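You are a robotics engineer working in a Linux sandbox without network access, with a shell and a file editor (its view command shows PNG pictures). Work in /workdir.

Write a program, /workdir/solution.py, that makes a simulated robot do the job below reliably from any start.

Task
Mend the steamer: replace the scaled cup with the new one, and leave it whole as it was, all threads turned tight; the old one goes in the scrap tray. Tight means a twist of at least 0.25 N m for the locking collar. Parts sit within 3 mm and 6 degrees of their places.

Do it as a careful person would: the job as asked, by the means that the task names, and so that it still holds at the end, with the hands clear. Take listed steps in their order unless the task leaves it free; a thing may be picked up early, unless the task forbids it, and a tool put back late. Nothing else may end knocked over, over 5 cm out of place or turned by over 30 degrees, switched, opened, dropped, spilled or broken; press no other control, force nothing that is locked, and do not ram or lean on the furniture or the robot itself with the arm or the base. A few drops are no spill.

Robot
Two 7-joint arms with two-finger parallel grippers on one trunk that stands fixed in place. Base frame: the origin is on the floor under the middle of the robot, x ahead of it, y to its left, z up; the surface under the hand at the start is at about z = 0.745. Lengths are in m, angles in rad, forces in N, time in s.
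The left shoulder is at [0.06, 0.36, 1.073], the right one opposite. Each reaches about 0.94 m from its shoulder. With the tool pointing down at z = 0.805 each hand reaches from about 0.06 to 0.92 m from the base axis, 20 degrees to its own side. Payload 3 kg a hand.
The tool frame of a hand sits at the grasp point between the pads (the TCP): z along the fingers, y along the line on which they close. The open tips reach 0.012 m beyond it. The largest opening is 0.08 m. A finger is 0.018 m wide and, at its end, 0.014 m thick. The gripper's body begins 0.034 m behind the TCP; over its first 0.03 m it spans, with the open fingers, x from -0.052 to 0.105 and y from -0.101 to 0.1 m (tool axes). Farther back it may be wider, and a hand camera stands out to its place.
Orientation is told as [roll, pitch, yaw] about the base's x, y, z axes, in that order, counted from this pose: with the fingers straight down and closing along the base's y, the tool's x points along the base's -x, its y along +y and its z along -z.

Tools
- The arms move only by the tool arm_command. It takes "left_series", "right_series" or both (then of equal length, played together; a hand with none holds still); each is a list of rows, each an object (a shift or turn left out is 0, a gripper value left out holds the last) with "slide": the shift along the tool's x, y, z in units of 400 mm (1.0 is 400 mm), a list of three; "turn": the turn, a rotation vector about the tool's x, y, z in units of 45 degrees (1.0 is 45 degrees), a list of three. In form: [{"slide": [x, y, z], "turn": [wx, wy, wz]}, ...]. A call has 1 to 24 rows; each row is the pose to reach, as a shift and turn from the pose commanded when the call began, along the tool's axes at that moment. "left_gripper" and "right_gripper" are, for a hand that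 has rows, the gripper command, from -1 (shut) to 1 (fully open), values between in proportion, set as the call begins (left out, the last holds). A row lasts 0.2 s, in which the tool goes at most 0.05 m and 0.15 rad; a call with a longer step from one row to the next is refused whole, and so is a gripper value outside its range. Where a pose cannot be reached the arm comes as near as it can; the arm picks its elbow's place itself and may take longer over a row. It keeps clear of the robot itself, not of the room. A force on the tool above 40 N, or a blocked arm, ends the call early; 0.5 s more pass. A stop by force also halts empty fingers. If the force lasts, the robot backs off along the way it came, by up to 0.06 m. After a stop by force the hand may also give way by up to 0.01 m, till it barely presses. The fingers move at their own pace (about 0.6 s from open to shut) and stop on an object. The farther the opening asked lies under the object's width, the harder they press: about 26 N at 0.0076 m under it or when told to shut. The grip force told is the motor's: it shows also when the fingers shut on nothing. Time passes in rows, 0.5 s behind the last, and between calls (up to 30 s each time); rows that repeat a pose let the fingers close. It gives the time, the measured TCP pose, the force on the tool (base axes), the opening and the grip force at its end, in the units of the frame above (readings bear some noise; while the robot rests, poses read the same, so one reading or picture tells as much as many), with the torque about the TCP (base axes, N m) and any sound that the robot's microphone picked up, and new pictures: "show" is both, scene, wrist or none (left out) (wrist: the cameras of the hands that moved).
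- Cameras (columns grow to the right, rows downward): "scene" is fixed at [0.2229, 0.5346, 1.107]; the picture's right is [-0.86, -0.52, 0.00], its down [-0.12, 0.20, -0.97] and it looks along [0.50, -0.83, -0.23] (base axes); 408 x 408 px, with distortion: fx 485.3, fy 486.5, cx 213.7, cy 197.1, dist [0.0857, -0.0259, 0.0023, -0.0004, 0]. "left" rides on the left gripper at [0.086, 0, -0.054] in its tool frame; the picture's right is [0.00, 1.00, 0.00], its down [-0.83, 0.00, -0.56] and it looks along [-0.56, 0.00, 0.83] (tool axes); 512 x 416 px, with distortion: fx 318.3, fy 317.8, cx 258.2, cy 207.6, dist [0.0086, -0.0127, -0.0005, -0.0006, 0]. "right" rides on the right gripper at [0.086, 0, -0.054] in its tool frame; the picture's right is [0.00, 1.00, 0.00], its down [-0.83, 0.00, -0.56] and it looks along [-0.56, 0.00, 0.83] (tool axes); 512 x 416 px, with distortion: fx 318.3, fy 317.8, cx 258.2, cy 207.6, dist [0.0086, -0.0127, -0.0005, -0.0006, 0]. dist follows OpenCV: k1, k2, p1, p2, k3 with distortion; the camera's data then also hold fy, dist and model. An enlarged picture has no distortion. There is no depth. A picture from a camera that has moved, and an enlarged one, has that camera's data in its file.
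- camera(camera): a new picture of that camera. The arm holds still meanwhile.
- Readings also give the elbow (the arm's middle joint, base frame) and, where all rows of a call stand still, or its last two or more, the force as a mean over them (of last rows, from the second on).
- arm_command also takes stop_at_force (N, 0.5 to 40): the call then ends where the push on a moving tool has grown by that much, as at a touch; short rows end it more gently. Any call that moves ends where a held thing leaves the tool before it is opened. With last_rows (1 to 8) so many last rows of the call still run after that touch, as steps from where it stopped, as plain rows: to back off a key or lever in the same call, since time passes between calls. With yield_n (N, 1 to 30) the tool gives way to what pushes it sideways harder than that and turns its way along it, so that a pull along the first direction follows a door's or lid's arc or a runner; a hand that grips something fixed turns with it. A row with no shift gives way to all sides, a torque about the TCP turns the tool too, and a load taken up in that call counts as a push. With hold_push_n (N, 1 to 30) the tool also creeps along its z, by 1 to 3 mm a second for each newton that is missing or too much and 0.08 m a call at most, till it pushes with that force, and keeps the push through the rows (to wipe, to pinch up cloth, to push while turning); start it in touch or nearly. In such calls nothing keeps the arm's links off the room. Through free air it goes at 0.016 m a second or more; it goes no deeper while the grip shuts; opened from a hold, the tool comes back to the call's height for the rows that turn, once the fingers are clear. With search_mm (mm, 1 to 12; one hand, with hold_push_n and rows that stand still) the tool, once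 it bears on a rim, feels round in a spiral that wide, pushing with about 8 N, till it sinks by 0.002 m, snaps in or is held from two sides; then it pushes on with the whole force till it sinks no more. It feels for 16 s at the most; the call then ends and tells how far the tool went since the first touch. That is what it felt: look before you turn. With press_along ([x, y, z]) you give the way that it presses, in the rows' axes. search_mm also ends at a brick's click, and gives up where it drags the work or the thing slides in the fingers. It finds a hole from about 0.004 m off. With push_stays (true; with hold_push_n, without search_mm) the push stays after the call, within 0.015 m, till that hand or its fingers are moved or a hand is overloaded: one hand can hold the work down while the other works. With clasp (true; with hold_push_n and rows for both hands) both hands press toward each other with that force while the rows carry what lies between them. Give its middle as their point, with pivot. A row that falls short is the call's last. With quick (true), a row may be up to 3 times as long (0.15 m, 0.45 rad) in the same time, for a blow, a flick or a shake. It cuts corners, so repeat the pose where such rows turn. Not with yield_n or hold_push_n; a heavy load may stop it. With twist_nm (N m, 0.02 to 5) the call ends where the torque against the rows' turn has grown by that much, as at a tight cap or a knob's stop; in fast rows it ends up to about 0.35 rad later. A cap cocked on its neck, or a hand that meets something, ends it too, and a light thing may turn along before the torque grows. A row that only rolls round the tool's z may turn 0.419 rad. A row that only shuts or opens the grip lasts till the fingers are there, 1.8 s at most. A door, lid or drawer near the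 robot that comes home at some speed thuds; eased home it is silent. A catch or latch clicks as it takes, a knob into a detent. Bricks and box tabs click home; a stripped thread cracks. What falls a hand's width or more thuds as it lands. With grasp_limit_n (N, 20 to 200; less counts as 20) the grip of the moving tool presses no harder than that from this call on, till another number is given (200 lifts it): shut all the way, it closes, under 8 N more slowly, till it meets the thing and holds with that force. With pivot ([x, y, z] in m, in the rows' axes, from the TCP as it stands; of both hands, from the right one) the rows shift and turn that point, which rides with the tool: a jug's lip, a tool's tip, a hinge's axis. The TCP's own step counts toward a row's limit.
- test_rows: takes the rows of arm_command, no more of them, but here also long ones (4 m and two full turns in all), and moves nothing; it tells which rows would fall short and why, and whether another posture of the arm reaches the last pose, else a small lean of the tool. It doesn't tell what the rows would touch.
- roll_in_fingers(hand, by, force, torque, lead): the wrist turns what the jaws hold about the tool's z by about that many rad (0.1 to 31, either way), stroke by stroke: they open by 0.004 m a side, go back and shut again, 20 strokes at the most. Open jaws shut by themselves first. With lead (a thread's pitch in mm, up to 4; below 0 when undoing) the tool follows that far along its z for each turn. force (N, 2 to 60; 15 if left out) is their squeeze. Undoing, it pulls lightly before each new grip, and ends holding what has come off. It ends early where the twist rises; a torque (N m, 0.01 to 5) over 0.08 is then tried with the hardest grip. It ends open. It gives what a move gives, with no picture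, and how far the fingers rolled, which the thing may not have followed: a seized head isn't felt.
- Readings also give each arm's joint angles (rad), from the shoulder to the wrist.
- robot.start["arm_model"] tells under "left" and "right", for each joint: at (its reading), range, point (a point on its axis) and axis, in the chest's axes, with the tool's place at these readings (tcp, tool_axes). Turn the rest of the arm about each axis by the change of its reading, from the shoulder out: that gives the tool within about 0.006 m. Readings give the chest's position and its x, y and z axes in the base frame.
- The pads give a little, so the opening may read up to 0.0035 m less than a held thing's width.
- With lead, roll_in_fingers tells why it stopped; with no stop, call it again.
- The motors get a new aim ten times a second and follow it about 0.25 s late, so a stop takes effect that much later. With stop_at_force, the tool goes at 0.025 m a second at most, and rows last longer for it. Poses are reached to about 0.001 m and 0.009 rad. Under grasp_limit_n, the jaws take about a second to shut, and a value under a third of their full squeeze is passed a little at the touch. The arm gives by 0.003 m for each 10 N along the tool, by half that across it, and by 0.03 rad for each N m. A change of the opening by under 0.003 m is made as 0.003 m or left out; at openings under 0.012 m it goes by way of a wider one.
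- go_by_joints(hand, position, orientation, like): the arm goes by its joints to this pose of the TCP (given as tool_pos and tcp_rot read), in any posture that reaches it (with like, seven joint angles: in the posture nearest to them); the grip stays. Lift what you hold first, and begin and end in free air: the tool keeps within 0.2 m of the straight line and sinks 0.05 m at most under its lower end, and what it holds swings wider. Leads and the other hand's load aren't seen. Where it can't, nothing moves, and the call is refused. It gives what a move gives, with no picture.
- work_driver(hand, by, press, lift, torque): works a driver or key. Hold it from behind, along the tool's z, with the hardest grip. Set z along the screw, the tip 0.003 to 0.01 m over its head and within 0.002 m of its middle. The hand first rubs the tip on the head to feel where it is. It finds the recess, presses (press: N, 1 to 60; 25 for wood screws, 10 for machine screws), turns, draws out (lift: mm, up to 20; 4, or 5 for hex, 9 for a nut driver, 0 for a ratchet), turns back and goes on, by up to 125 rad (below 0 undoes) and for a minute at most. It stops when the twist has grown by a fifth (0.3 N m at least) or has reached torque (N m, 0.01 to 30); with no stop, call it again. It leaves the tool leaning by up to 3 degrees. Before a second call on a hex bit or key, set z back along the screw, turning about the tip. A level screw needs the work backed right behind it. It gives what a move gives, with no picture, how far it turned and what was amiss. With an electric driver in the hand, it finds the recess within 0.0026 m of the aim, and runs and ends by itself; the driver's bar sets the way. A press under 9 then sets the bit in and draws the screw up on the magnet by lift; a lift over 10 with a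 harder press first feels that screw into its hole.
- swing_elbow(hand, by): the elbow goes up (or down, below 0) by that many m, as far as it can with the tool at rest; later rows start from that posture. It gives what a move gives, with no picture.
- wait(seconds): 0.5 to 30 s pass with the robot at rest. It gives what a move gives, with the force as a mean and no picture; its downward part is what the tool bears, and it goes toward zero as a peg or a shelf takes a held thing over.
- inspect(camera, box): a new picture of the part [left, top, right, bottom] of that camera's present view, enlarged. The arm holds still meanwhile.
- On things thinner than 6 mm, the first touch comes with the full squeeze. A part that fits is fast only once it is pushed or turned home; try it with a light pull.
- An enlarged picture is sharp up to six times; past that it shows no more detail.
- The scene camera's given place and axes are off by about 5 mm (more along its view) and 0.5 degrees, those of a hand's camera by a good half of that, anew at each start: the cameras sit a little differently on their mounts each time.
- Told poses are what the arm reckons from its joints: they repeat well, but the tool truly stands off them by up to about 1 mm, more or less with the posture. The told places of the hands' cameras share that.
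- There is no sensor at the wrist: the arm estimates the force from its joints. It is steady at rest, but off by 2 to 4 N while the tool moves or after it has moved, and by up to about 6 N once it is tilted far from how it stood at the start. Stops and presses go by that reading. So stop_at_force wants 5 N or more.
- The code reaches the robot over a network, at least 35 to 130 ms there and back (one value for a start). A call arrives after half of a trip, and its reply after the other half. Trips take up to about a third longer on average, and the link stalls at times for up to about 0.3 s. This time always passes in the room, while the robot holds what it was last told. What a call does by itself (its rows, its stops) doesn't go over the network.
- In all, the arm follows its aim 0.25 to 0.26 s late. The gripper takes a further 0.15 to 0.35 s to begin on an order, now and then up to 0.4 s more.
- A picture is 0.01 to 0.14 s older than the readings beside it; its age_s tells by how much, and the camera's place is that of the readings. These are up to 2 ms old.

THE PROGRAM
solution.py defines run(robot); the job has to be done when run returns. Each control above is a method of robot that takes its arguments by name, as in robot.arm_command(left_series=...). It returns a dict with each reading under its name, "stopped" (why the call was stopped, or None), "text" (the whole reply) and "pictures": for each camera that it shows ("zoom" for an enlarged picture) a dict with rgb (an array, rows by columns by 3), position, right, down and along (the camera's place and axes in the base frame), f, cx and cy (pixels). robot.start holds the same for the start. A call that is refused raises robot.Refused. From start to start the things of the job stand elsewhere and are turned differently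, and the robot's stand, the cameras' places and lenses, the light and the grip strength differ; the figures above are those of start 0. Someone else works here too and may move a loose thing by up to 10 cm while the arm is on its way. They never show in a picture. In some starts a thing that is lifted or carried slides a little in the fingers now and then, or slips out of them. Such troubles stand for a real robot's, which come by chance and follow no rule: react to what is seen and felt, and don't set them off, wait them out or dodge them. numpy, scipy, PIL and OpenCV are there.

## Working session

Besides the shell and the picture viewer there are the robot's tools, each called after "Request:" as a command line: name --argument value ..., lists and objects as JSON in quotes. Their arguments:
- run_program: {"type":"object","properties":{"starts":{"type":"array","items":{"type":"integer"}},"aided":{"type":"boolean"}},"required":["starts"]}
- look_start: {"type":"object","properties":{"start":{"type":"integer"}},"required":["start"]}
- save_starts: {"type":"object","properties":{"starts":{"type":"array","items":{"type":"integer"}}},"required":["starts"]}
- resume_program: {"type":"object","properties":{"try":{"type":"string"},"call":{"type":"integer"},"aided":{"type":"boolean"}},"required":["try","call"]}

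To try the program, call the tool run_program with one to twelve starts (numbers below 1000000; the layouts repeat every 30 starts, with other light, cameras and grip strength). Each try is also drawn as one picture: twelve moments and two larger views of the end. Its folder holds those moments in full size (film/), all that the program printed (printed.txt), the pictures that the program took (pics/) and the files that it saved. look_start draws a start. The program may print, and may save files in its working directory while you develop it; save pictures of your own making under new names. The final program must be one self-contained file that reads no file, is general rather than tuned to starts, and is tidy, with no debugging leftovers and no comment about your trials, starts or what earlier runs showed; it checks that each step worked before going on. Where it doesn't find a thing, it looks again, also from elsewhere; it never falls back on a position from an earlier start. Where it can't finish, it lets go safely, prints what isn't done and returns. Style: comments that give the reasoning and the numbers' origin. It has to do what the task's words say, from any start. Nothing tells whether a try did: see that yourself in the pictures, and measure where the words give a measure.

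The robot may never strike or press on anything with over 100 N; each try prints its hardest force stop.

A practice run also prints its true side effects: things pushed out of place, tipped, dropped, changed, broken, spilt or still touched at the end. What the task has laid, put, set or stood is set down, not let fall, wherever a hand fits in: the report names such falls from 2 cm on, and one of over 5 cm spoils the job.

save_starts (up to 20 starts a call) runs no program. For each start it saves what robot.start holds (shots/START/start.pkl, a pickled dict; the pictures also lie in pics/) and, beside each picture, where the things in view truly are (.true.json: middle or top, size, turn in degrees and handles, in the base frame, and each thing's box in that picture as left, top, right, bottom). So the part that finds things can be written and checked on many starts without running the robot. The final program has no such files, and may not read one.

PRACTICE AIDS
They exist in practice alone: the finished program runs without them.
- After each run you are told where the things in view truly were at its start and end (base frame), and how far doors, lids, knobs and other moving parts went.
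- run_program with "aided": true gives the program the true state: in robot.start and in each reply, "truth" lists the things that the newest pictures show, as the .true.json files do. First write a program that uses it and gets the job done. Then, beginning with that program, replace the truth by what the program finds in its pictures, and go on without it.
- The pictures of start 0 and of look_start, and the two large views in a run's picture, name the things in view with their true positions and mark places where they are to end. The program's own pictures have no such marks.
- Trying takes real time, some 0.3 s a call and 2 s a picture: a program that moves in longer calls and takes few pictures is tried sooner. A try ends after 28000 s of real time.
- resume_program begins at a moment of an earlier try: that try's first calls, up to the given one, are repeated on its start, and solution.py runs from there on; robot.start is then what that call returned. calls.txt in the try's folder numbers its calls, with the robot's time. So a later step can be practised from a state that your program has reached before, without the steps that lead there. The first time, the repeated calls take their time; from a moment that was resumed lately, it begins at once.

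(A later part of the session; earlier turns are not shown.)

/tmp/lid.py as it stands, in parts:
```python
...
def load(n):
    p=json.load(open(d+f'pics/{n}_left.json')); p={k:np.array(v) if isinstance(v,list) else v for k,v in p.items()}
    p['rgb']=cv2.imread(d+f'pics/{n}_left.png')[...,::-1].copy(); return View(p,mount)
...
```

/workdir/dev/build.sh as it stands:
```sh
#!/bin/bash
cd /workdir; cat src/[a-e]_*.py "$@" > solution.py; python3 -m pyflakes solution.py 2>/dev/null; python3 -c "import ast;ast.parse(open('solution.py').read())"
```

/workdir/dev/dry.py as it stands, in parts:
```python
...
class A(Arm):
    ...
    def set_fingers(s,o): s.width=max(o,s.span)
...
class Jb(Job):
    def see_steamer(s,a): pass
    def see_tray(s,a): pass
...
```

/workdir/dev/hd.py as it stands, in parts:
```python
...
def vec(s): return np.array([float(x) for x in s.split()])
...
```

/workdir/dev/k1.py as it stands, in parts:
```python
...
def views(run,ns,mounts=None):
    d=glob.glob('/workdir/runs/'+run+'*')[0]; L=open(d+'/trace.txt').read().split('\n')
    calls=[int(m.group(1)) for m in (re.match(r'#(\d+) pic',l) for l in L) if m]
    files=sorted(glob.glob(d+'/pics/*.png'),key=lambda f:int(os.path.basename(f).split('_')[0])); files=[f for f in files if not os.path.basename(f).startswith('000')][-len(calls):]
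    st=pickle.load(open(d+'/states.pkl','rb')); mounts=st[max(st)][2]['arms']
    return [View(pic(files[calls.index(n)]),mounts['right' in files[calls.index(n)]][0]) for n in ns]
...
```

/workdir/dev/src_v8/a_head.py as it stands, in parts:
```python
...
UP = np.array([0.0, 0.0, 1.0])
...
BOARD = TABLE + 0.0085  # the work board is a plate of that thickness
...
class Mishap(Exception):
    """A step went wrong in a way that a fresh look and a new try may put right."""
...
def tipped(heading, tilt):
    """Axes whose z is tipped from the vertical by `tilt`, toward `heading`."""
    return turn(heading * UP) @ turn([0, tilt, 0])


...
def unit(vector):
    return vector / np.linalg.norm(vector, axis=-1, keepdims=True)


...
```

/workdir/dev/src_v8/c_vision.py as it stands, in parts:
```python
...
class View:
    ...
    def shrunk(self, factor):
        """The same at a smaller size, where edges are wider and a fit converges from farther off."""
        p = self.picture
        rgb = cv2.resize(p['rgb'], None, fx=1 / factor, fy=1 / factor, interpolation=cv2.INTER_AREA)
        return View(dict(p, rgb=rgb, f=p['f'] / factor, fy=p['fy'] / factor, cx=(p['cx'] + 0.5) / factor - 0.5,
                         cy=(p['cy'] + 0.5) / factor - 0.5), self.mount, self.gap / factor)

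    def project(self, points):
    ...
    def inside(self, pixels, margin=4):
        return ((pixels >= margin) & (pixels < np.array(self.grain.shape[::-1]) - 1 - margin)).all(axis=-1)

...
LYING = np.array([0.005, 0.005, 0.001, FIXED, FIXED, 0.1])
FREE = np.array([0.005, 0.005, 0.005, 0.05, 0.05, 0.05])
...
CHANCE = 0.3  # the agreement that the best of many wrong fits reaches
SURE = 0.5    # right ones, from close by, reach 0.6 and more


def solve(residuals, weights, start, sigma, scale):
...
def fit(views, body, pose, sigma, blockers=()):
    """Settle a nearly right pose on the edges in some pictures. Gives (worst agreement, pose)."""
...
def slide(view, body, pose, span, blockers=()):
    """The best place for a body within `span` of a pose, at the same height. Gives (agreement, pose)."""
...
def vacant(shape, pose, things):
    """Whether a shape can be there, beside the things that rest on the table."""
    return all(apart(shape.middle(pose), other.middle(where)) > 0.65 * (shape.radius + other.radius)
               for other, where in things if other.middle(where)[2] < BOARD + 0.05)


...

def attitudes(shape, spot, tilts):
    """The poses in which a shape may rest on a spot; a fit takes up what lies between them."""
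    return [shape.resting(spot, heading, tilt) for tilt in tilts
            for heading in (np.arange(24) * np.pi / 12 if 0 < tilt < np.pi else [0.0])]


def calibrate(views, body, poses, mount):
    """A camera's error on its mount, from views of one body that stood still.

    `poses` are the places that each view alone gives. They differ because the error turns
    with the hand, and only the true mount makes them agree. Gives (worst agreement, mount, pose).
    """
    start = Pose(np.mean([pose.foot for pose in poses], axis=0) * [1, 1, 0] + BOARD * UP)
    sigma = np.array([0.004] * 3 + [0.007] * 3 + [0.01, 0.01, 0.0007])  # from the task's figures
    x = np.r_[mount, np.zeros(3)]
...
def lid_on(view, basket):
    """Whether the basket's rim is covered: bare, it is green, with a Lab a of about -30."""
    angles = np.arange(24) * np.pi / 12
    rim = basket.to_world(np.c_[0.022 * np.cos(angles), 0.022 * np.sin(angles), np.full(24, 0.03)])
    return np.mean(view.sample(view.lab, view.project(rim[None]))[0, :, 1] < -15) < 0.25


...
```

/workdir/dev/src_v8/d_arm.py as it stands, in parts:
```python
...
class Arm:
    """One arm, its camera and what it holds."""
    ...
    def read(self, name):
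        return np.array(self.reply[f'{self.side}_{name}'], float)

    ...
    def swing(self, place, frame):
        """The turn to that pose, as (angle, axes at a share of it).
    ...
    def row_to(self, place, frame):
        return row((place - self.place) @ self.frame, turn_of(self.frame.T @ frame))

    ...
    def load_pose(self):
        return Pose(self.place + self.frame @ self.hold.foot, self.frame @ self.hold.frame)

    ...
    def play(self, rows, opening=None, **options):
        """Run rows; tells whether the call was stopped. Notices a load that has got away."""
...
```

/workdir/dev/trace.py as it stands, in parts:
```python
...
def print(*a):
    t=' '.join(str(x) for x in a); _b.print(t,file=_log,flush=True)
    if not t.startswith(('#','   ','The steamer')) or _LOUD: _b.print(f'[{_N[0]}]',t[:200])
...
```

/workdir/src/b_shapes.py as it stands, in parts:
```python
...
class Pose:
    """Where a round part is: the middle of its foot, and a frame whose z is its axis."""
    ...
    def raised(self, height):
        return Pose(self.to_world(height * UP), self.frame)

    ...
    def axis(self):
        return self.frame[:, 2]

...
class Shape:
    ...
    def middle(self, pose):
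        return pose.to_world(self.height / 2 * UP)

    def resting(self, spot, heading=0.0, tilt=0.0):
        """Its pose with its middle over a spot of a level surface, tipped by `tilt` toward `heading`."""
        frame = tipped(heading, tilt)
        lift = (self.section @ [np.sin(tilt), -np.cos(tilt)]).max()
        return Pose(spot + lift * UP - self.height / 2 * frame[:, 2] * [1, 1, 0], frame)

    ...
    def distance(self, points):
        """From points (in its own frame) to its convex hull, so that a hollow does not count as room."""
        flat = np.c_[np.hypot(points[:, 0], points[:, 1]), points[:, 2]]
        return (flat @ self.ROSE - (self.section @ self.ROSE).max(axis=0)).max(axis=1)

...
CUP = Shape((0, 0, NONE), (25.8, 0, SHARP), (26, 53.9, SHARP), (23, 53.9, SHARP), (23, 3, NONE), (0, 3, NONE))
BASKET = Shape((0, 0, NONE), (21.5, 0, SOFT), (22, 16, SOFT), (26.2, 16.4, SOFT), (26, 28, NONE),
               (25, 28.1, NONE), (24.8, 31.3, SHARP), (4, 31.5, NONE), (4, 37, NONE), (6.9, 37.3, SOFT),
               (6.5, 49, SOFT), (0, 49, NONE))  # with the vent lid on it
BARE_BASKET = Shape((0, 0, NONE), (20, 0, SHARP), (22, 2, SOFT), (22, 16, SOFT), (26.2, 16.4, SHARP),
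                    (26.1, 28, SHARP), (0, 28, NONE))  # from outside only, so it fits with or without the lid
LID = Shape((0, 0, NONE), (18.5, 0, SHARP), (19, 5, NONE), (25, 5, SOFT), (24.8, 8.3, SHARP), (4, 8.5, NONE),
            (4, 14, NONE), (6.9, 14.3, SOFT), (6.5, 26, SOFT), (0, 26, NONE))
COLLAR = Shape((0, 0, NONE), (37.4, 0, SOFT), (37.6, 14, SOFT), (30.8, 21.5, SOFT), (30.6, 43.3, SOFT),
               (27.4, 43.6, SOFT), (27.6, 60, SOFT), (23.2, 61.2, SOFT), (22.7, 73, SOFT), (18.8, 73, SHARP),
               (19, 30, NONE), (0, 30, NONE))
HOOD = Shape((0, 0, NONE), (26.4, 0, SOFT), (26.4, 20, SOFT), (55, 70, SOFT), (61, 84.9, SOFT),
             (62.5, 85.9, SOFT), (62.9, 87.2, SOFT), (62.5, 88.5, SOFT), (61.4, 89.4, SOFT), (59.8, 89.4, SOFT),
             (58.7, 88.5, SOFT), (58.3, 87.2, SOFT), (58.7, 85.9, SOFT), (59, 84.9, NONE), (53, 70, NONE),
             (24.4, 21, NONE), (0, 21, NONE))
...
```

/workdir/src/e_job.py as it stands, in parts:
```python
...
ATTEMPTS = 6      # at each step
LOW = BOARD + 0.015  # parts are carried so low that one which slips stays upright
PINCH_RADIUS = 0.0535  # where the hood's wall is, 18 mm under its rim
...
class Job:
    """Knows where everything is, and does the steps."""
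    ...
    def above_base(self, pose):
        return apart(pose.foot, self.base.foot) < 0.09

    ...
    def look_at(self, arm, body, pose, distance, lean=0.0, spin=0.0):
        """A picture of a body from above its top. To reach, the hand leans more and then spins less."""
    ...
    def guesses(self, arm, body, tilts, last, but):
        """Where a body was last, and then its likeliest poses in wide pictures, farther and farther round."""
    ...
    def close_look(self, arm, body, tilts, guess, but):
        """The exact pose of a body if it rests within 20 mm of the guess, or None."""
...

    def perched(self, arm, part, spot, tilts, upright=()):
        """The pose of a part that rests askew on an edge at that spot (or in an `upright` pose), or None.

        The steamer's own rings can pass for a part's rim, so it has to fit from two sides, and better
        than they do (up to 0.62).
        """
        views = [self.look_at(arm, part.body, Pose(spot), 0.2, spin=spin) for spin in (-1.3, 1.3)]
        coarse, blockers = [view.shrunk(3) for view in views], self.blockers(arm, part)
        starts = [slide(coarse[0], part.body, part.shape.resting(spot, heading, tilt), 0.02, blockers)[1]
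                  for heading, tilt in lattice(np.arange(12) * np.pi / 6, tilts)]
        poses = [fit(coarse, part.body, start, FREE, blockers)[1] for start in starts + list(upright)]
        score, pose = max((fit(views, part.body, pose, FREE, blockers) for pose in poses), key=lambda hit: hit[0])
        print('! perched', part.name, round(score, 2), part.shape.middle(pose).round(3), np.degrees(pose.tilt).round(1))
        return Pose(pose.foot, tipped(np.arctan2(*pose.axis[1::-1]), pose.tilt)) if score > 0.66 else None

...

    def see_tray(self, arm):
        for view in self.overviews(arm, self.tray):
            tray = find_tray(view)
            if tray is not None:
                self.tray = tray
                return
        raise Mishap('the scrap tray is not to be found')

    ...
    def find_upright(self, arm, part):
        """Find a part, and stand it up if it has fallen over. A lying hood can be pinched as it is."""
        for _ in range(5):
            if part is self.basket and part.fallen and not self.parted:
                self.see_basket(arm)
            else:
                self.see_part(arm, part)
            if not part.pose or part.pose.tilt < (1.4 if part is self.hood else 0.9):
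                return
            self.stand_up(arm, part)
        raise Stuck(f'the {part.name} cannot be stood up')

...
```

```bash
cd /workdir && cat > /tmp/p2.py <<'EOF'
import sys; sys.path.insert(0,'dev'); from ed import *
sub(V,'''def calibrate(views, body, poses, mount):''','''def find_askew(views, shape, spot, tilts, blockers, others=()):
    """The best free pose within 20 mm of a spot, from about those tilts or from `others`. Gives (agreement, pose)."""
    body, coarse = [(shape, 0.0)], [view.shrunk(3) for view in views]
    starts = [slide(coarse[0], body, start, 0.02, blockers)[1] for start in attitudes(shape, spot, tilts, 12)]
    hits = [fit(coarse, body, start, FREE, blockers) for start in starts + list(others)]
    for keep, sized in (16, coarse), (12, [view.shrunk(2) for view in views]), (8, views), (3, views):
        hits = [fit(sized, body, pose, FREE, blockers) for _, pose in sorted(hits, key=lambda hit: -hit[0])[:keep]]
    score, pose = max(hits, key=lambda hit: hit[0])
    return score, Pose(pose.foot, tipped(np.arctan2(*pose.axis[1::-1]), pose.tilt))


def calibrate(views, body, poses, mount):''')
sub(V,'''def attitudes(shape, spot, tilts):''','''def attitudes(shape, spot, tilts, count=24):''')
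sub(V,'''(np.arange(24) * np.pi / 12 if 0 < tilt''','''(np.arange(count) * 2 * np.pi / count if 0 < tilt''')
EOF
python3 /tmp/p2.py && cat > dev/k2.py <<'EOF'
__name__='x'
exec(open('/workdir/dev/k1.py').read())
SH={'basket':(BASKET,BARE_BASKET),'collar':(COLLAR,),'hood':(HOOD,),'sca':(CUP,),'new':(CUP,),'lid':(LID,)}
# all pairs of 'perched' views in the runs, with each loose thing that is truly near their aim
seen=set()
for d in sorted(glob.glob('/workdir/runs/0[45]*')):
    if not os.path.exists(d+'/trace.txt') or not os.path.exists(d+'/states.pkl'): continue
    L=[l for l in open(d+'/trace.txt') if ' pic ' in l and 'look_at<perched' in l]
    for a,b in zip(L[::2],L[1::2]):
        try: vs=views(os.path.basename(d),[int(x.split()[0][1:]) for x in (a,b)])
        except Exception as e: continue
        for k,shapes in SH.items():
            m=re.search(k+r'=\[([^]]*)\](\d*)y',a)
            if not m or not re.search(k+r'=',b): continue
            t=vec(m[1]); key=(d,k,m[0])
            if key in seen or t[2]>0.81 or (float(m[2] or 0)==0 and k!='basket') or not all(v.inside(v.project(t),60) and np.linalg.norm(v.eye-t)<.27 for v in vs): continue
            seen.add(key); out=''
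            for sh in shapes:
                t0=time.time(); s,p=find_askew(vs,sh,np.r_[t[:2]+[.006,-.005],BOARD-.004],(0,.2,.45) if sh is BASKET else (0,.2,.45,1.2,1.95,2.8),[])
                out+='  | %.2f tilt %.0f err %s %.0fs'%(s,np.degrees(p.tilt),((sh.middle(p)-t)*1e3).round(),time.time()-t0)
            print(os.path.basename(d),a.split()[0],k,t,m[2],out,flush=True)
EOF
OMP_NUM_THREADS=1 timeout 560 python3 dev/k2.py
```

```text
042_start7 #56 sca [ 0.751 -0.045  0.78 ] 90   | 0.33 tilt 102 err [ 2. -3. -2.] 3s
046_start10 #35 basket [0.584 0.009 0.779] 63   | 0.28 tilt 22 err [-6. -5.  7.] 2s  | 0.81 tilt 64 err [-0. -0. -0.] 3s
050_start10 #37 basket [0.618 0.038 0.768] 180   | 0.60 tilt 7 err [-2. -3.  1.] 2s  | 0.74 tilt 180 err [-1. -1.  0.] 3s
050_start10 #78 lid [ 0.379 -0.044  0.76 ] 136   | 0.23 tilt 21 err [  3. -10.   6.] 3s
050_start10 #210 basket [ 0.381 -0.129  0.759]    | 0.37 tilt 1 err [ 1.  5. 12.] 2s  | 0.85 tilt 1 err [-1. -1. -1.] 3s
051_start10 #37 basket [0.619 0.043 0.768] 180   | 0.57 tilt 7 err [-3. -3.  1.] 2s  | 0.74 tilt 179 err [-2. -1.  0.] 4s
055_start10 #39 hood [0.736 0.548 0.789] 180   | 0.33 tilt 156 err [-13. -19.  19.] 6s
055_start10 #94 hood [0.711 0.482 0.787] 67   | 0.85 tilt 66 err [-1. -2. -0.] 7s
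056_start9 #444 hood [ 0.457 -0.045  0.787] 67   | 0.77 tilt 66 err [-1.  1.  1.] 7s
059_start160 #165 basket [0.522 0.032 0.764] 15   | 0.76 tilt 15 err [-3. -0.  8.] 2s  | 0.71 tilt 6 err [-1. -0. -4.] 3s
059_start160 #165 lid [0.516 0.032 0.784] 15   | 0.55 tilt 167 err [  3.  -1. -18.] 3s
```

```bash
cd /workdir && cat > /tmp/p3.py <<'EOF'
import sys,re; sys.path.insert(0,'dev'); from ed import *
s=open(J).read()
a=s.index('    def perched(self'); b=s.index('    def see_tray(self')
s=s[:a]+'''    def both_sides(self, arm, part, point):
        """Two pictures of a part near that point, which together leave no doubt about its distance."""
        return [self.look_at(arm, part.body, Pose(point - part.shape.height / 2 * UP), 0.2, spin=spin)
                for spin in (-1.3, 1.3)]

    def second_look(self, arm, part, pose, guess):
        """The pose of a part that has fallen, from what a close look at the guess gave; or None.

        Among so many attitudes one may fit the tray's corner, or a part that leans on the board's
        edge, but not from two more sides as well.
        """
        blockers = self.blockers(arm, part)
        if pose and 1 < pose.tilt < 3:
            pose = self.close_look(arm, part.body, part.tilts, pose, part) or pose
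        if not vacant(part.shape, pose or guess, blockers):
            return None
        middle = part.shape.middle(pose or guess)
        views = self.both_sides(arm, part, middle)
        flat, pose = fit(views, part.body, pose, LYING, blockers) if pose else (0.0, None)
        askew, leaning = find_askew(views, part.shape, np.r_[middle[:2], BOARD - 0.004], ASKEW, blockers)
        print('! second', part.name, round(flat, 2), pose and round(pose.tilt, 2), round(askew, 2), round(leaning.tilt, 2))
        if askew > max(BEYOND_DOUBT, flat + 0.05):
            return leaning
        return pose if flat > 0.4 else None

    def see_on_steamer(self, arm, part):
        """The pose of a part that has fallen onto the steamer, or None."""
        self.see_steamer(arm)
        sunk = [self.base.raised(height) for height in np.arange(part.rest, part.entry + 0.003, 0.004)]
        spot = self.base.raised(part.entry - 0.008).foot
        views = self.both_sides(arm, part, spot + part.shape.height / 2 * UP)
        score, pose = find_askew(views, part.shape, spot, (0.15, 0.3, 0.5, 0.7), self.blockers(arm, part), sunk)
        print('! perched', part.name, round(score, 2), part.shape.middle(pose).round(3), np.degrees(pose.tilt).round(1))
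        return pose if score > BEYOND_DOUBT and pose.foot[2] > sunk[0].foot[2] - 0.003 else None

    def see_part(self, arm, part):
        """Find a part that is in no hand. One that got away over the steamer may be in its place again."""
        last = part.pose
        pose = self.see_on_steamer(arm, part) if self.above_base(last) else None
        if pose and np.linalg.norm(pose.foot - self.base.raised(part.rest).foot) < 0.003 and pose.tilt < 0.06:
            self.stack[part], part.pose, part.lost = part.rest, None, False
            return
        if part.lost:
            last = part.shape.resting(np.r_[last.foot[:2], BOARD])
        tilts = part.tilts if part.fallen else (0.0,)
        for guess in () if pose else self.guesses(arm, part.body, tilts, last, part):
            pose = self.close_look(arm, part.body, tilts, guess, part)
            if part.fallen:
                pose = self.second_look(arm, part, pose, guess)
            if pose:
                break
        if pose is None:
            raise Mishap(f'the {part.name} is not to be found')
        part.pose, part.lost = pose, False
        if part.fallen: print('! fallen', part.name, part.shape.middle(pose).round(3), np.degrees([pose.tilt, pose.heading]).round())

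    def see_basket(self, arm):
        """Find the basket after a fall, and see whether its lid is still on."""
        basket, lid = self.basket, self.lid
        last, basket.shape = basket.pose, BARE_BASKET
        self.see_part(arm, basket)
        pose = basket.pose or self.base.raised(basket.rest)
        middle = basket.shape.middle(pose)
        views = self.both_sides(arm, basket, middle)
        # The knob tells its attitude much better than the squat basket alone does.
        score, whole = find_askew(views, BASKET, middle - 0.016 * UP, (0, 0.2, 0.45), self.blockers(arm, basket))
        print('! whole', round(score, 2), round(whole.tilt, 2), [lid_on(view, whole) for view in views])
        if score > BEYOND_DOUBT and basket.pose:
            pose = whole
        if pose.tilt < 0.9 and all(lid_on(view, pose) for view in views):
            basket.shape, basket.pose = BASKET, basket.pose and pose
            self.parted, lid.pose, lid.lost = False, None, False
        elif not self.parted:
            self.parted, lid.pose, lid.fallen, lid.lost = True, last, True, True
            self.see_part(arm, lid)  # it may lie where a finger has to go

'''+s[b:]
open(J,'w').write(s)
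sub(J,'''part.fallen and not self.parted:''','''part.fallen and (self.lid.lost or not self.parted):''')
sub(J,'''LOW = BOARD''','''ASKEW = 0.2, 0.45, 1.2, 1.95, 2.8  # tilts from which to seek a part that leans on an edge
LOW = BOARD''')
sub(V,'''SURE = 0.5    # right ones, from close by, reach 0.6 and more
''','''SURE = 0.5    # right ones, from close by, reach 0.6 and more
BEYOND_DOUBT = 0.66  # for a free pose: the steamer's own rings can pass for a part's rim with 0.62
''')
EOF
python3 /tmp/p3.py && dev/build.sh dev/trace.py; cat dev/resume.py; python3 -c "
import pickle
for k,v in pickle.load(open('runs/059_start160/states.pkl','rb')).items(): print(k,v[0],v[1])"; grep -n "" runs/059_start160/calls.txt | sed -n '165,200p' | cut -c1-90
```

```text
# usage: resume.py TRY STEP [STOP] -> writes dev/_res.py
import sys,pickle,glob,base64,zlib
d=sorted(glob.glob(f'/workdir/runs/{sys.argv[1]}*'))[-1]
S=pickle.load(open(glob.glob(d+'/**/states.pkl',recursive=True)[0],'rb'))
if len(sys.argv)<3:
    print([(i,n,name) for i,(n,name,_) in S.items()]); sys.exit()
i=int(sys.argv[2]); n,name,s=S[i]
open('/workdir/dev/_res.py','w').write(f"\nimport base64,zlib\n_RESUME=({i},_pickle.loads(zlib.decompress(base64.b64decode({base64.b64encode(zlib.compress(pickle.dumps(s)))!r}))))\n_STOP={sys.argv[3] if len(sys.argv)>3 else 99}\n")
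print(d,'call',n,name)
0 0 find the things
1 4 take off the face hood
2 38 take off the locking collar
3 83 take off the herb basket
4 102 scrap the scaled cup
5 129 put on the new cup
6 146 put on the herb basket
7 287 put on the vent lid
8 287 put on the locking collar
9 287 tighten the collar
10 287 put on the face hood
11 287 press the hood home
12 287 check the work
165:165 253.0 s camera
166:166 258.0 s arm_command
167:167 258.1 s camera
168:168 262.9 s arm_command
169:169 262.9 s camera
170:170 294.6 s arm_command
171:171 294.7 s camera
172:172 301.0 s arm_command
173:173 301.1 s camera
174:174 304.1 s arm_command
175:175 304.3 s camera
176:176 308.5 s arm_command
177:177 308.6 s camera
178:178 313.6 s arm_command
179:179 313.8 s camera
180:180 319.2 s arm_command
181:181 319.3 s camera
182:182 337.1 s arm_command
183:183 337.2 s camera
184:184 342.1 s arm_command
185:185 342.1 s camera
186:186 347.1 s arm_command
187:187 347.2 s camera
188:188 352.1 s arm_command
189:189 352.1 s camera
190:190 356.9 s arm_command
191:191 357.0 s camera
192:192 362.0 s arm_command
193:193 362.1 s camera
194:194 367.9 s arm_command
195:195 368.9 s arm_command
196:196 368.9 s camera
197:197 387.7 s arm_command
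198:198 388.7 s arm_command
199:199 388.8 s camera
200:200 393.5 s arm_command
```

```bash
cd /workdir && python3 dev/resume.py 059_start160 6 6 && cat >> dev/_res.py <<'EOF'
def _PATCH(job):
    b=job.basket; b.pose=Pose([0.558,0.036,0.768]); b.fallen=b.lost=True
EOF
dev/build.sh dev/trace.py dev/_res.py
```

```text
/workdir/runs/059_start160 call 146 put on the herb basket
```

Request:
resume_program --try "059_start160" --call 161 --aided true

```text
start 160: the program ran to its end; ended at 349 s after 34 calls; force stops 0; side effects: none; picture: runs/060_start160/film.png
truly, at the start (base frame, m): new cup middle [0.673, 0.229, 0.781], turned 90.0 degrees; vent lid middle [0.71, 0.11, 0.872], turned -90.0 degrees; locking collar middle [0.71, 0.11, 0.866], turned -90.0 degrees; face hood middle [0.71, 0.11, 0.935], turned -90.0 degrees; scrap top [0.625, -0.165, 0.758], turned -90.0 degrees; scrap tray middle [0.625, -0.165, 0.765], turned -90.0 degrees; steamer base middle [0.71, 0.11, 0.796], turned -90.0 degrees
truly, at the end (base frame, m): new cup middle [0.711, 0.107, 0.826], turned 104.0 degrees; herb basket middle [0.711, 0.107, 0.851], turned -75.0 degrees; vent lid middle [0.711, 0.107, 0.872], turned -78.0 degrees; locking collar middle [0.389, -0.15, 0.781], turned -41.0 degrees; face hood middle [0.48, 0.201, 0.789], turned -89.0 degrees; scaled cup middle [0.623, -0.163, 0.785], turned -109.0 degrees; scrap top [0.625, -0.165, 0.758], turned -90.0 degrees
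[6] ! second herb basket 0.0 None 0.11 0.17
[14] ! second herb basket 0.47 3.14 0.77 0.25
[14] ! fallen herb basket [0.522 0.032 0.763] [14. 91.]
[18] ! whole 0.73 0.27 [np.True_, np.True_]
```

```bash
cd /workdir && cat > dev/drop2.py <<'EOF'

# development only: lets parts go in motion, at random points of their carries
_RNG=[None]; _PLAN={'left':None}; _COUNT=[0]
_take=Job.take_up
def _take2(job,arm,part,pose):
    if _RNG[0] is None: _RNG[0]=np.random.default_rng(int(job.robot.start['pictures']['scene']['rgb'].sum())+_SEED)
    r=_RNG[0]; p=_P.get(part.name,_P['other']); go=r.random()<p and pose.tilt<0.8 and _COUNT[0]<_MOST and not part.fallen
    _PLAN['left']=r.uniform(0.01,0.42) if go else None
    _take(job,arm,part,pose)
Job.take_up=_take2
_move=Arm.move
def _move2(s,place,frame=None,pace=0.04,**k):
    if s.load and _PLAN['left'] is not None and not k:
        d=np.linalg.norm(place-s.place); frame=s.frame if frame is None else frame
        if d>_PLAN['left']:
            a=s.place; ax=s.swing(place,frame)[1]; sh=max(0,(_PLAN['left']-2*pace)/d); _PLAN['left']=None; _COUNT[0]+=1
            if sh*d>0.003: _move(s,a+(place-a)*sh,ax(sh),pace)
            print('! drop',s.load.name,(s.load_pose().foot-_JOB[0].base.foot).round(3))
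            step=unit(place-s.place)*min(pace,np.linalg.norm(place-s.place)/3)
            s.play([s.row_to(s.place+step*i,s.frame) for i in (1,2,3)],0.075 if s.span>0.02 else 0.03)
            s.set_fingers(0.075 if s.span>0.02 else 0.03)
        _PLAN['left']-=d
    return _move(s,place,frame,pace,**k)
Arm.move=_move2
EOF
echo "_SEED=1; _MOST=3; _P={'herb basket':0.65,'other':0.12}" > dev/_cfg.py; dev/build.sh dev/trace.py dev/drop2.py dev/_cfg.py; cp -r src dev/src_v9
```

```text
(no output)
```

Request:
run_program --starts '[181,183,185,187,189,191,193,194,197,198]' --aided true

```text
start 181: the program ran to its end; ended at 515 s after 318 calls; force stops 0; side effects: none; picture: runs/061_start181/film.png
truly, at the start (base frame, m): new cup middle [0.818, 0.026, 0.781], turned 142.0 degrees; vent lid middle [0.81, -0.09, 0.872], turned -90.0 degrees; locking collar middle [0.81, -0.09, 0.866], turned -90.0 degrees; face hood middle [0.81, -0.09, 0.935], turned -90.0 degrees; scrap top [0.725, -0.365, 0.758], turned -90.0 degrees
truly, at the end (base frame, m): new cup middle [0.813, -0.089, 0.826], turned 175.0 degrees; vent lid middle [0.814, -0.088, 0.872], turned -92.0 degrees; locking collar middle [0.814, -0.089, 0.866], turned -68.0 degrees; face hood middle [0.814, -0.089, 0.935], turned -92.0 degrees; scaled cup middle [0.725, -0.363, 0.785], turned -111.0 degrees; scrap top [0.726, -0.364, 0.758], turned -90.0 degrees
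[178] ! drop locking collar [-0.222  0.25   0.016]
[179] put on the locking collar: the locking collar slipped out of the fingers
[188] ! second locking collar 0.0 None 0.24 2.79
[196] ! second locking collar 0.78 0.0 0.79 0.0
[196] ! fallen locking collar [0.604 0.12  0.781] [ 0. -3.]

start 183: the program ran to its end; ended at 496 s after 311 calls; force stops 0; side effects: none; picture: runs/061_start183/film.png
truly, at the start (base frame, m): new cup middle [0.714, 0.036, 0.781], turned 124.0 degrees; vent lid middle [0.66, -0.09, 0.872], turned -90.0 degrees; locking collar middle [0.66, -0.09, 0.866], turned -90.0 degrees; face hood middle [0.66, -0.09, 0.935], turned -90.0 degrees; scrap top [0.575, -0.365, 0.758], turned -90.0 degrees; scrap tray middle [0.575, -0.365, 0.765], turned -90.0 degrees; steamer base middle [0.66, -0.09, 0.796], turned -90.0 degrees
truly, at the end (base frame, m): new cup middle [0.664, -0.088, 0.826], turned 65.0 degrees; vent lid middle [0.664, -0.089, 0.872], turned -92.0 degrees; locking collar middle [0.664, -0.088, 0.866], turned -94.0 degrees; face hood middle [0.664, -0.088, 0.935], turned -86.0 degrees; scaled cup middle [0.574, -0.361, 0.785], turned -114.0 degrees; scrap top [0.576, -0.364, 0.758], turned -90.0 degrees
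[187] ! drop locking collar [-0.167  0.202  0.015]
[188] put on the locking collar: the locking collar slipped out of the fingers
[197] ! second locking collar 0.84 0.0 0.84 0.0
[197] ! fallen locking collar [0.537 0.069 0.789] [0. 0.]

start 185: the program ran to its end; ended at 1711 s after 534 calls; force stops 0; side effects: none; picture: runs/061_start185/film.png
truly, at the start (base frame, m): new cup middle [0.695, 0.196, 0.781], turned -55.0 degrees; vent lid middle [0.71, -0.04, 0.872], turned -90.0 degrees; locking collar middle [0.71, -0.04, 0.866], turned -90.0 degrees; face hood middle [0.71, -0.04, 0.935], turned -90.0 degrees; scrap top [0.625, -0.315, 0.758], turned -90.0 degrees; scrap tray middle [0.625, -0.315, 0.765], turned -90.0 degrees
truly, at the end (base frame, m): new cup middle [0.695, 0.196, 0.781], turned -55.0 degrees; herb basket middle [0.486, -0.029, 0.773], turned -97.0 degrees; vent lid middle [0.464, -0.024, 0.759], turned -99.0 degrees; locking collar middle [0.489, 0.179, 0.781], turned -71.0 degrees; face hood middle [0.359, 0.11, 0.789], turned -58.0 degrees; scaled cup middle [0.711, -0.039, 0.826], turned -88.0 degrees; scrap top [0.625, -0.315, 0.758], turned -90.0 degrees
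d herb basket 0.0 None 0.47 0.11
[129] ! second herb basket 0.0 None 0.41 1.4
[135] ! second herb basket 0.0 None 0.44 2.72
[143] ! second herb basket 0.0 None 0.43 2.7
[149] ! second herb basket 0.0 None 0.35 1.37
[160] ! second herb basket 0.0 None 0.43 0.13
[169] ! second herb basket 0.0 None 0.34 1.34
[169] take off the herb basket: the herb basket is not to be found
[181] ! second herb basket 0.0 None 0.46 0.1
[194] ! second herb basket 0.0 None 0.33 1.38
[203] ! second herb basket 0.0 None 0.45 0.16
[215] ! second herb basket 0.0 None 0.33 1.37
[224] ! second herb basket 0.0 None 0.43 2.69
[237] ! second herb basket 0.34 0.0 0.45 0.13
[246] ! second herb basket 0.0 None 0.34 1.32
[257] ! second herb basket 0.0 None 0.24 1.34
[263] ! second herb basket 0.0 None 0.45 2.74
[263] take off the herb basket: the herb basket is not to be found
[272] ! second herb basket 0.0 None 0.46 2.72
[285] ! second herb basket 0.0 None 0.38 1.41
[294] ! second herb basket 0.0 None 0.46 0.15
[306] ! second herb basket 0.0 None 0.19 1.29
[315] ! second herb basket 0.0 None 0.1 0.42
[327] ! second herb basket 0.0 None 0.45 0.13
[336] ! second herb basket 0.0 None 0.32 1.31
[348] ! second herb basket 0.0 None 0.2 1.25
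[354] ! second herb basket 0.0 None 0.44 0.19
[354] take off the herb basket: the herb basket is not to be found
[363] ! second herb basket 0.0 None 0.46 2.74
[373] ! second herb basket 0.0 None 0.19 1.3
[379] ! second herb basket 0.0 None 0.46 0.15
[389] ! second herb basket 0.0 None 0.32 1.4
[395] ! second herb basket 0.0 None 0.47 2.74
[406] ! second herb basket 0.0 None 0.45 2.78
[415] ! second herb basket 0.0 None 0.33 1.33
[427] ! second herb basket 0.0 None 0.43 0.18
[436] ! second herb basket 0.0 None 0.37 1.32
[436] take off the herb basket: the herb basket is not to be found
[448] ! second herb basket 0.0 None 0.43 0.11
[461] ! second herb basket 0.0 None 0.32 1.36
[470] ! second herb basket 0.0 None 0.45 0.16
[483] ! second herb basket 0.0 None 0.32 1.38
[492] ! second herb basket 0.0 None 0.09 1.29
[504] ! second herb basket 0.0 None 0.43 0.14
[513] ! second herb basket 0.0 None 0.35 1.32
[523] ! second herb basket 0.0 None 0.36 1.34
[529] ! second herb basket 0.0 None 0.45 2.72
[529] take off the herb basket: the herb basket is not to be found
[534] Not done: take off the herb basket; scrap the scaled cup; put on the new cup; put on the herb basket; put on the locking collar; tighten the collar; put on the face hood; press the hood home; check th

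start 187: the program ran to its end; ended at 581 s after 327 calls; force stops 0; side effects: none; picture: runs/061_start187/film.png
truly, at the start (base frame, m): new cup middle [0.676, 0.255, 0.781], turned 97.0 degrees; vent lid middle [0.76, 0.11, 0.872], turned -90.0 degrees; locking collar middle [0.76, 0.11, 0.866], turned -90.0 degrees; face hood middle [0.76, 0.11, 0.935], turned -90.0 degrees; scrap top [0.675, -0.165, 0.758], turned -90.0 degrees; scrap tray middle [0.675, -0.165, 0.765], turned -90.0 degrees
truly, at the end (base frame, m): vent lid middle [0.764, 0.108, 0.872], turned -92.0 degrees; locking collar middle [0.764, 0.109, 0.866], turned -9.0 degrees; face hood middle [0.764, 0.109, 0.935], turned -88.0 degrees; scaled cup middle [0.675, -0.162, 0.785], turned -110.0 degrees; scrap top [0.676, -0.165, 0.758], turned -90.0 degrees
[100] ! drop herb basket [-0.231 -0.041  0.016]
[101] take off the herb basket: the herb basket slipped out of the fingers
[110] ! second herb basket 0.24 3.14 0.65 2.78
[118] ! second herb basket 0.28 3.14 0.66 2.78
[124] ! second herb basket 0.0 None 0.14 1.33
[132] ! second herb basket 0.71 0.0 0.73 0.1
[132] ! fallen herb basket [0.53  0.07  0.759] [ 0. -5.]
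[136] ! whole 0.67 0.01 [np.True_, np.True_]

start 189: the program ran to its end; ended at 573 s after 314 calls; force stops 0; side effects: pressed on wallx- with the arm or base; picture: runs/061_start189/film.png
truly, at the start (base frame, m): new cup middle [0.714, 0.179, 0.781], turned 0.0 degrees; locking collar middle [0.71, 0.01, 0.866], turned -90.0 degrees; face hood middle [0.71, 0.01, 0.935], turned -90.0 degrees; scrap top [0.625, -0.265, 0.758], turned -90.0 degrees; steamer base middle [0.71, 0.01, 0.796], turned -90.0 degrees; scrap tray middle [0.625, -0.265, 0.765], turned -90.0 degrees; grey work board middle [0.69, -0.01, 0.749], turned -90.0 degrees
truly, at the end (base frame, m): new cup middle [0.714, 0.179, 0.781], turned 0.0 degrees; herb basket middle [0.488, 0.01, 0.759], turned -101.0 degrees; vent lid middle [0.488, 0.01, 0.78], turned -100.0 degrees; locking collar middle [0.419, -0.16, 0.781], turned 40.0 degrees; face hood middle [0.49, 0.209, 0.789], turned -82.0 degrees; scaled cup middle [0.36, 0.102, 0.771], turned -105.0 degrees; scrap top [0.625, -0.265, 0.758], turned -90.0 degrees; scrap tray middle [0.625, -0.265, 0.765], turned -90.0 degrees
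[73] take off the locking collar: the locking collar slipped out of the fingers
[82] ! perched locking collar 0.78 [0.714 0.008 0.878] 7.3
[82] ! fallen locking collar [0.714 0.008 0.878] [  7. -42.]
[111] ! drop herb basket [-0.13  -0.001  0.069]
[112] take off the herb basket: the herb basket slipped out of the fingers
[121] ! second herb basket 0.81 0.0 0.81 0.08
[121] ! fallen herb basket [0.58  0.011 0.768] [0. 1.]
[125] ! whole 0.73 0.01 [np.True_, np.True_]
[164] ! drop scaled cup [-0.     0.     0.099]
[165] scrap the scaled cup: the scaled cup slipped out of the fingers
[176] ! perched scaled cup 0.39 [0.711 0.01  0.831] 6.8
[183] ! second scaled cup 0.0 None 0.22 2.07
[191] ! second scaled cup 0.87 3.14 0.87 3.13
[191] ! fallen scaled cup [ 0.665 -0.147  0.78 ] [180.  -1.]
[213] ! second scaled cup 0.61 3.14 0.61 3.14
[213] ! fallen scaled cup [0.359 0.1   0.77 ] [180.   4.]
[241] ! second scaled cup 0.52 1.57 0.27 1.99
[241] ! fallen scaled cup [0.36  0.097 0.771] [ 90. -33.]
[264] ! second scaled cup 0.54 1.57 0.35 1.9
[264] ! fallen scaled cup [0.361 0.103 0.771] [ 90. -15.]
[286] ! second scaled cup 0.55 1.57 0.3 2.78
[286] ! fallen scaled cup [0.359 0.097 0.771] [ 90. -14.]
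[300] scrap the scaled cup: the scaled cup cannot be stood up
[304] clear the hands: the right arm was stopped: stopped in row 10 (right hand): the arm was blocked (forearm on something outside); the commanded pose is now the measured one
[306] clear the hands: the right arm was stopped: stopped in row 2 (right hand): the arm was blocked (forearm on something outside); the commanded pose is now the measured one
[308] clear the hands: the right arm was stopped: stopped in row 2 (right hand): the arm was blocked (forearm on something outside); the commanded pose is now the measured one
[310] clear the hands: the right arm was stopped: stopped in row 2 (right hand): the arm was blocked; the commanded pose is now the measured one
[312] clear the hands: the right arm was stopped: stopped in row 2 (right hand): the arm was blocked; the commanded pose is now the measured one
[314] clear the hands: the right arm was stopped: stopped in row 3 (right hand): the arm was blocked; the commanded pose is now the measured one
[314] Not done: scrap the scaled cup; put on the new cup; put on the herb basket; put on the locking collar; tighten the collar; put on the face hood; press the hood home; check the work

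start 191: the program ran to its end; ended at 656 s after 397 calls; force stops 0; side effects: none; picture: runs/061_start191/film.png
truly, at the start (base frame, m): new cup middle [0.745, 0.211, 0.781], turned 142.0 degrees; vent lid middle [0.71, 0.06, 0.872], turned -90.0 degrees; locking collar middle [0.71, 0.06, 0.866], turned -90.0 degrees; face hood middle [0.71, 0.06, 0.935], turned -90.0 degrees; scrap top [0.625, -0.215, 0.758], turned -90.0 degrees; scrap tray middle [0.625, -0.215, 0.765], turned -90.0 degrees
truly, at the end (base frame, m): vent lid middle [0.712, 0.06, 0.872], turned -93.0 degrees; locking collar middle [0.713, 0.06, 0.866], turned -92.0 degrees; face hood middle [0.713, 0.06, 0.935], turned -93.0 degrees; scaled cup middle [0.625, -0.212, 0.785], turned -108.0 degrees; scrap top [0.626, -0.215, 0.758], turned -90.0 degrees
[75] ! drop locking collar [-0.005 -0.004  0.144]
[76] take off the locking collar: the locking collar slipped out of the fingers
[85] ! perched locking collar 0.21 [0.714 0.073 0.885] 48.2
[94] ! second locking collar 0.0 None 0.33 2.72
[102] ! second locking collar 0.83 3.14 0.84 3.14
[102] ! fallen locking collar [ 0.608 -0.007  0.79 ] [180.  -4.]
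[127] ! second locking collar 0.72 1.78 0.69 1.78
[127] ! fallen locking collar [ 0.407 -0.182  0.776] [102.  35.]
[145] take off the locking collar: the left arm cannot get to [ 0.35 -0.18  0.81]
[257] ! drop herb basket [ 0.001 -0.001  0.116]
[258] put on the herb basket: the herb basket slipped out of the fingers
[267] ! perched herb basket 0.78 [0.71  0.06  0.852] 6.3
[267] ! fallen herb basket [0.71  0.06  0.852] [  6. -29.]
[271] ! whole 0.72 0.02 [np.True_, np.True_]
[294] put on the locking collar: the locking collar is no longer where it was

start 193: the program ran to its end; ended at 800 s after 479 calls; force stops 0; side effects: none; picture: runs/061_start193/film.png
truly, at the start (base frame, m): new cup middle [0.676, 0.385, 0.781], turned -158.0 degrees; locking collar middle [0.76, 0.11, 0.866], turned -90.0 degrees; face hood middle [0.76, 0.11, 0.935], turned -90.0 degrees; scrap top [0.675, -0.165, 0.758], turned -90.0 degrees; scrap tray middle [0.675, -0.165, 0.765], turned -90.0 degrees
truly, at the end (base frame, m): locking collar middle [0.764, 0.108, 0.866], turned -45.0 degrees; face hood middle [0.764, 0.108, 0.935], turned -88.0 degrees; scaled cup middle [0.677, -0.163, 0.785], turned 29.0 degrees; scrap top [0.676, -0.165, 0.758], turned -90.0 degrees
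[118] ! drop scaled cup [ 0.001 -0.001  0.097]
[119] scrap the scaled cup: the scaled cup slipped out of the fingers
[130] ! perched scaled cup 0.31 [0.76  0.109 0.831] 17.2
[136] ! second scaled cup 0.0 None 0.1 0.45
[144] ! second scaled cup 0.82 3.14 0.81 3.13
[144] ! fallen scaled cup [ 0.703 -0.041  0.779] [180.   2.]
[167] ! second scaled cup 0.49 3.14 0.36 0.01
[167] ! fallen scaled cup [0.551 0.47  0.77 ] [180.   2.]
[196] ! second scaled cup 0.51 1.57 0.23 2.65
[196] ! fallen scaled cup [0.547 0.469 0.77 ] [ 90. -95.]
[220] ! second scaled cup 0.44 1.57 0.23 1.99
[220] ! fallen scaled cup [0.547 0.47  0.77 ] [ 90. 102.]
[298] ! drop herb basket [-0.217 -0.05   0.015]
[299] put on the herb basket: the herb basket slipped out of the fingers
[308] ! second herb basket 0.0 None 0.07 2.85
[316] ! second herb basket 0.24 3.14 0.73 0.11
[316] ! fallen herb basket [0.556 0.063 0.759] [  7. -30.]
[320] ! whole 0.68 0.0 [np.True_, np.True_]
[349] ! drop locking collar [-0.12  -0.09   0.137]
[350] put on the locking collar: the locking collar slipped out of the fingers
[359] ! perched locking collar 0.18 [0.754 0.101 0.885] 33.1
[368] ! second locking collar 0.25 0.0 0.78 0.0
[368] ! fallen locking collar [0.67  0.043 0.789] [  0. -14.]

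start 194: the program ran to its end; ended at 484 s after 323 calls; force stops 0; side effects: none; picture: runs/061_start194/film.png
truly, at the start (base frame, m): new cup middle [0.684, 0.137, 0.781], turned 39.0 degrees; vent lid middle [0.71, 0.01, 0.872], turned -90.0 degrees; locking collar middle [0.71, 0.01, 0.866], turned -90.0 degrees; face hood middle [0.71, 0.01, 0.935], turned -90.0 degrees; scrap top [0.625, -0.265, 0.758], turned -90.0 degrees; scrap tray middle [0.625, -0.265, 0.765], turned -90.0 degrees; steamer base middle [0.71, 0.01, 0.796], turned -90.0 degrees
truly, at the end (base frame, m): vent lid middle [0.714, 0.009, 0.872], turned -91.0 degrees; locking collar middle [0.714, 0.008, 0.866], turned -7.0 degrees; face hood middle [0.714, 0.008, 0.935], turned -92.0 degrees; scaled cup middle [0.626, -0.262, 0.785], turned -110.0 degrees; scrap top [0.626, -0.265, 0.758], turned -90.0 degrees
[193] ! drop locking collar [-0.29  -0.161  0.014]
[194] put on the locking collar: the locking collar slipped out of the fingers
[203] ! second locking collar 0.76 0.0 0.78 0.0
[203] ! fallen locking collar [ 0.471 -0.118  0.782] [ 0. -4.]

start 197: the program ran to its end; ended at 717 s after 304 calls; force stops 0; side effects: none; picture: runs/061_start197/film.png
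truly, at the start (base frame, m): new cup middle [0.71, 0.187, 0.781], turned -36.0 degrees; vent lid middle [0.76, 0.01, 0.872], turned -90.0 degrees; locking collar middle [0.76, 0.01, 0.866], turned -90.0 degrees; face hood middle [0.76, 0.01, 0.935], turned -90.0 degrees; scrap top [0.675, -0.265, 0.758], turned -90.0 degrees; scrap tray middle [0.675, -0.265, 0.765], turned -90.0 degrees
truly, at the end (base frame, m): new cup middle [0.71, 0.187, 0.781], turned -36.0 degrees; herb basket middle [0.499, 0.018, 0.759], turned 82.0 degrees; vent lid middle [0.656, -0.002, 0.769], turned -140.0 degrees; locking collar middle [0.476, -0.146, 0.781], turned -29.0 degrees; face hood middle [0.541, 0.209, 0.789], turned -82.0 degrees; scaled cup middle [0.761, 0.01, 0.826], turned -89.0 degrees; scrap top [0.675, -0.265, 0.758], turned -90.0 degrees
[94] ! drop herb basket [0.001 0.    0.11 ]
[95] take off the herb basket: the herb basket slipped out of the fingers
[104] ! perched herb basket 0.76 [0.763 0.011 0.839] 2.8
[111] ! second herb basket 0.0 None 0.34 1.05
[119] ! second herb basket 0.33 3.14 0.89 0.01
[119] ! fallen herb basket [ 0.604 -0.066  0.767] [  1. -60.]
[123] ! whole 0.59 0.14 [np.False_, np.False_]
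[129] ! perched vent lid 0.53 [0.763 0.011 0.861] 3.0
[136] ! second vent lid 0.0 None 0.31 1.21
[146] ! second vent lid -0.04 2.37 0.35 1.06
[152] ! second vent lid 0.0 None 0.38 1.12
[162] ! second vent lid 0.55 2.37 0.17 0.41
[162] ! fallen vent lid [ 0.656 -0.     0.768] [136. 110.]
[184] ! second vent lid 0.56 2.37 0.16 2.62
[184] ! fallen vent lid [ 0.656 -0.     0.768] [136. 110.]
[184] take off the vent lid: there is no room for the left hand
[195] ! second vent lid 0.6 2.37 0.17 2.6
[195] ! fallen vent lid [ 0.656 -0.     0.768] [136. 110.]
[195] take off the vent lid: there is no room for the left hand
[206] ! second vent lid 0.54 2.37 0.16 0.4
[206] ! fallen vent lid [ 0.656 -0.     0.768] [136. 110.]
[206] take off the vent lid: there is no room for the left hand
[215] ! second vent lid 0.0 None 0.18 0.39
[224] ! second vent lid 0.0 None 0.17 2.07
[230] ! second vent lid 0.0 None 0.37 1.12
[238] ! second vent lid 0.0 None 0.17 0.22
[246] ! second vent lid -0.01 2.37 0.29 2.01
[255] ! second vent lid 0.0 None 0.21 1.91
[261] ! second vent lid 0.0 None 0.81 1.06
[261] ! fallen vent lid [0.719 0.031 0.757] [ 61. -26.]
[261] take off the vent lid: there is no room for the left hand
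[278] take off the vent lid: the steamer is not to be found as it should be
[298] take off the vent lid: the steamer is not to be found as it should be
[304] Not done: take off the vent lid; scrap the scaled cup; put on the new cup; put on the herb basket; put on the vent lid; put on the locking collar; tighten the collar; put on the face hood; press the h

start 198: the program ran to its end; ended at 731 s after 512 calls; force stops 0; side effects: none; picture: runs/061_start198/film.png
truly, at the start (base frame, m): new cup middle [0.639, 0.153, 0.781], turned 46.0 degrees; vent lid middle [0.71, 0.01, 0.872], turned -90.0 degrees; locking collar middle [0.71, 0.01, 0.866], turned -90.0 degrees; face hood middle [0.71, 0.01, 0.935], turned -90.0 degrees; scrap top [0.625, -0.265, 0.758], turned -90.0 degrees; scrap tray middle [0.625, -0.265, 0.765], turned -90.0 degrees; steamer base middle [0.71, 0.01, 0.796], turned -90.0 degrees
truly, at the end (base frame, m): vent lid middle [0.713, 0.008, 0.872], turned -90.0 degrees; locking collar middle [0.713, 0.008, 0.866], turned -8.0 degrees; face hood middle [0.945, 0.292, 0.787], turned -105.0 degrees; scaled cup middle [0.626, -0.263, 0.785], turned -110.0 degrees; scrap top [0.626, -0.265, 0.758], turned -90.0 degrees
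[32] ! drop face hood [0.061 0.104 0.017]
[33] take off the face hood: the face hood slipped out of the fingers
[42] ! second face hood 0.79 0.0 0.79 0.0
[42] ! fallen face hood [0.77  0.12  0.797] [0. 1.]
[117] ! drop herb basket [-0.13   0.     0.017]
[118] take off the herb basket: the herb basket slipped out of the fingers
[127] ! second herb basket 0.0 None 0.1 1.96
[135] ! second herb basket 0.82 0.0 0.83 0.12
[135] ! fallen herb basket [0.555 0.01  0.768] [0. 5.]
[139] ! whole 0.78 0.01 [np.True_, np.True_]
[334] put on the face hood: the face hood slipped out of the fingers
[343] ! second face hood 0.0 None 0.14 1.24
[355] ! second face hood 0.88 1.17 0.89 1.17
[355] ! fallen face hood [0.945 0.292 0.785] [67. -1.]
[375] put on the face hood: there is no room for the left hand
[388] ! second face hood 0.89 1.17 0.9 1.16
[388] ! fallen face hood [0.945 0.292 0.785] [67. -1.]
[408] put on the face hood: there is no room for the left hand
[421] ! second face hood 0.89 1.17 0.89 1.17
[421] ! fallen face hood [0.945 0.292 0.785] [67. -1.]
[441] put on the face hood: there is no room for the left hand
[454] ! second face hood 0.88 1.17 0.88 1.16
[454] ! fallen face hood [0.945 0.292 0.786] [67. -2.]
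[474] put on the face hood: there is no room for the left hand
[487] ! second face hood 0.89 1.17 0.89 1.17
[487] ! fallen face hood [0.945 0.292 0.786] [67. -1.]
[507] put on the face hood: there is no room for the left hand
[512] Not done: put on the face hood; press the hood home; check the work
```

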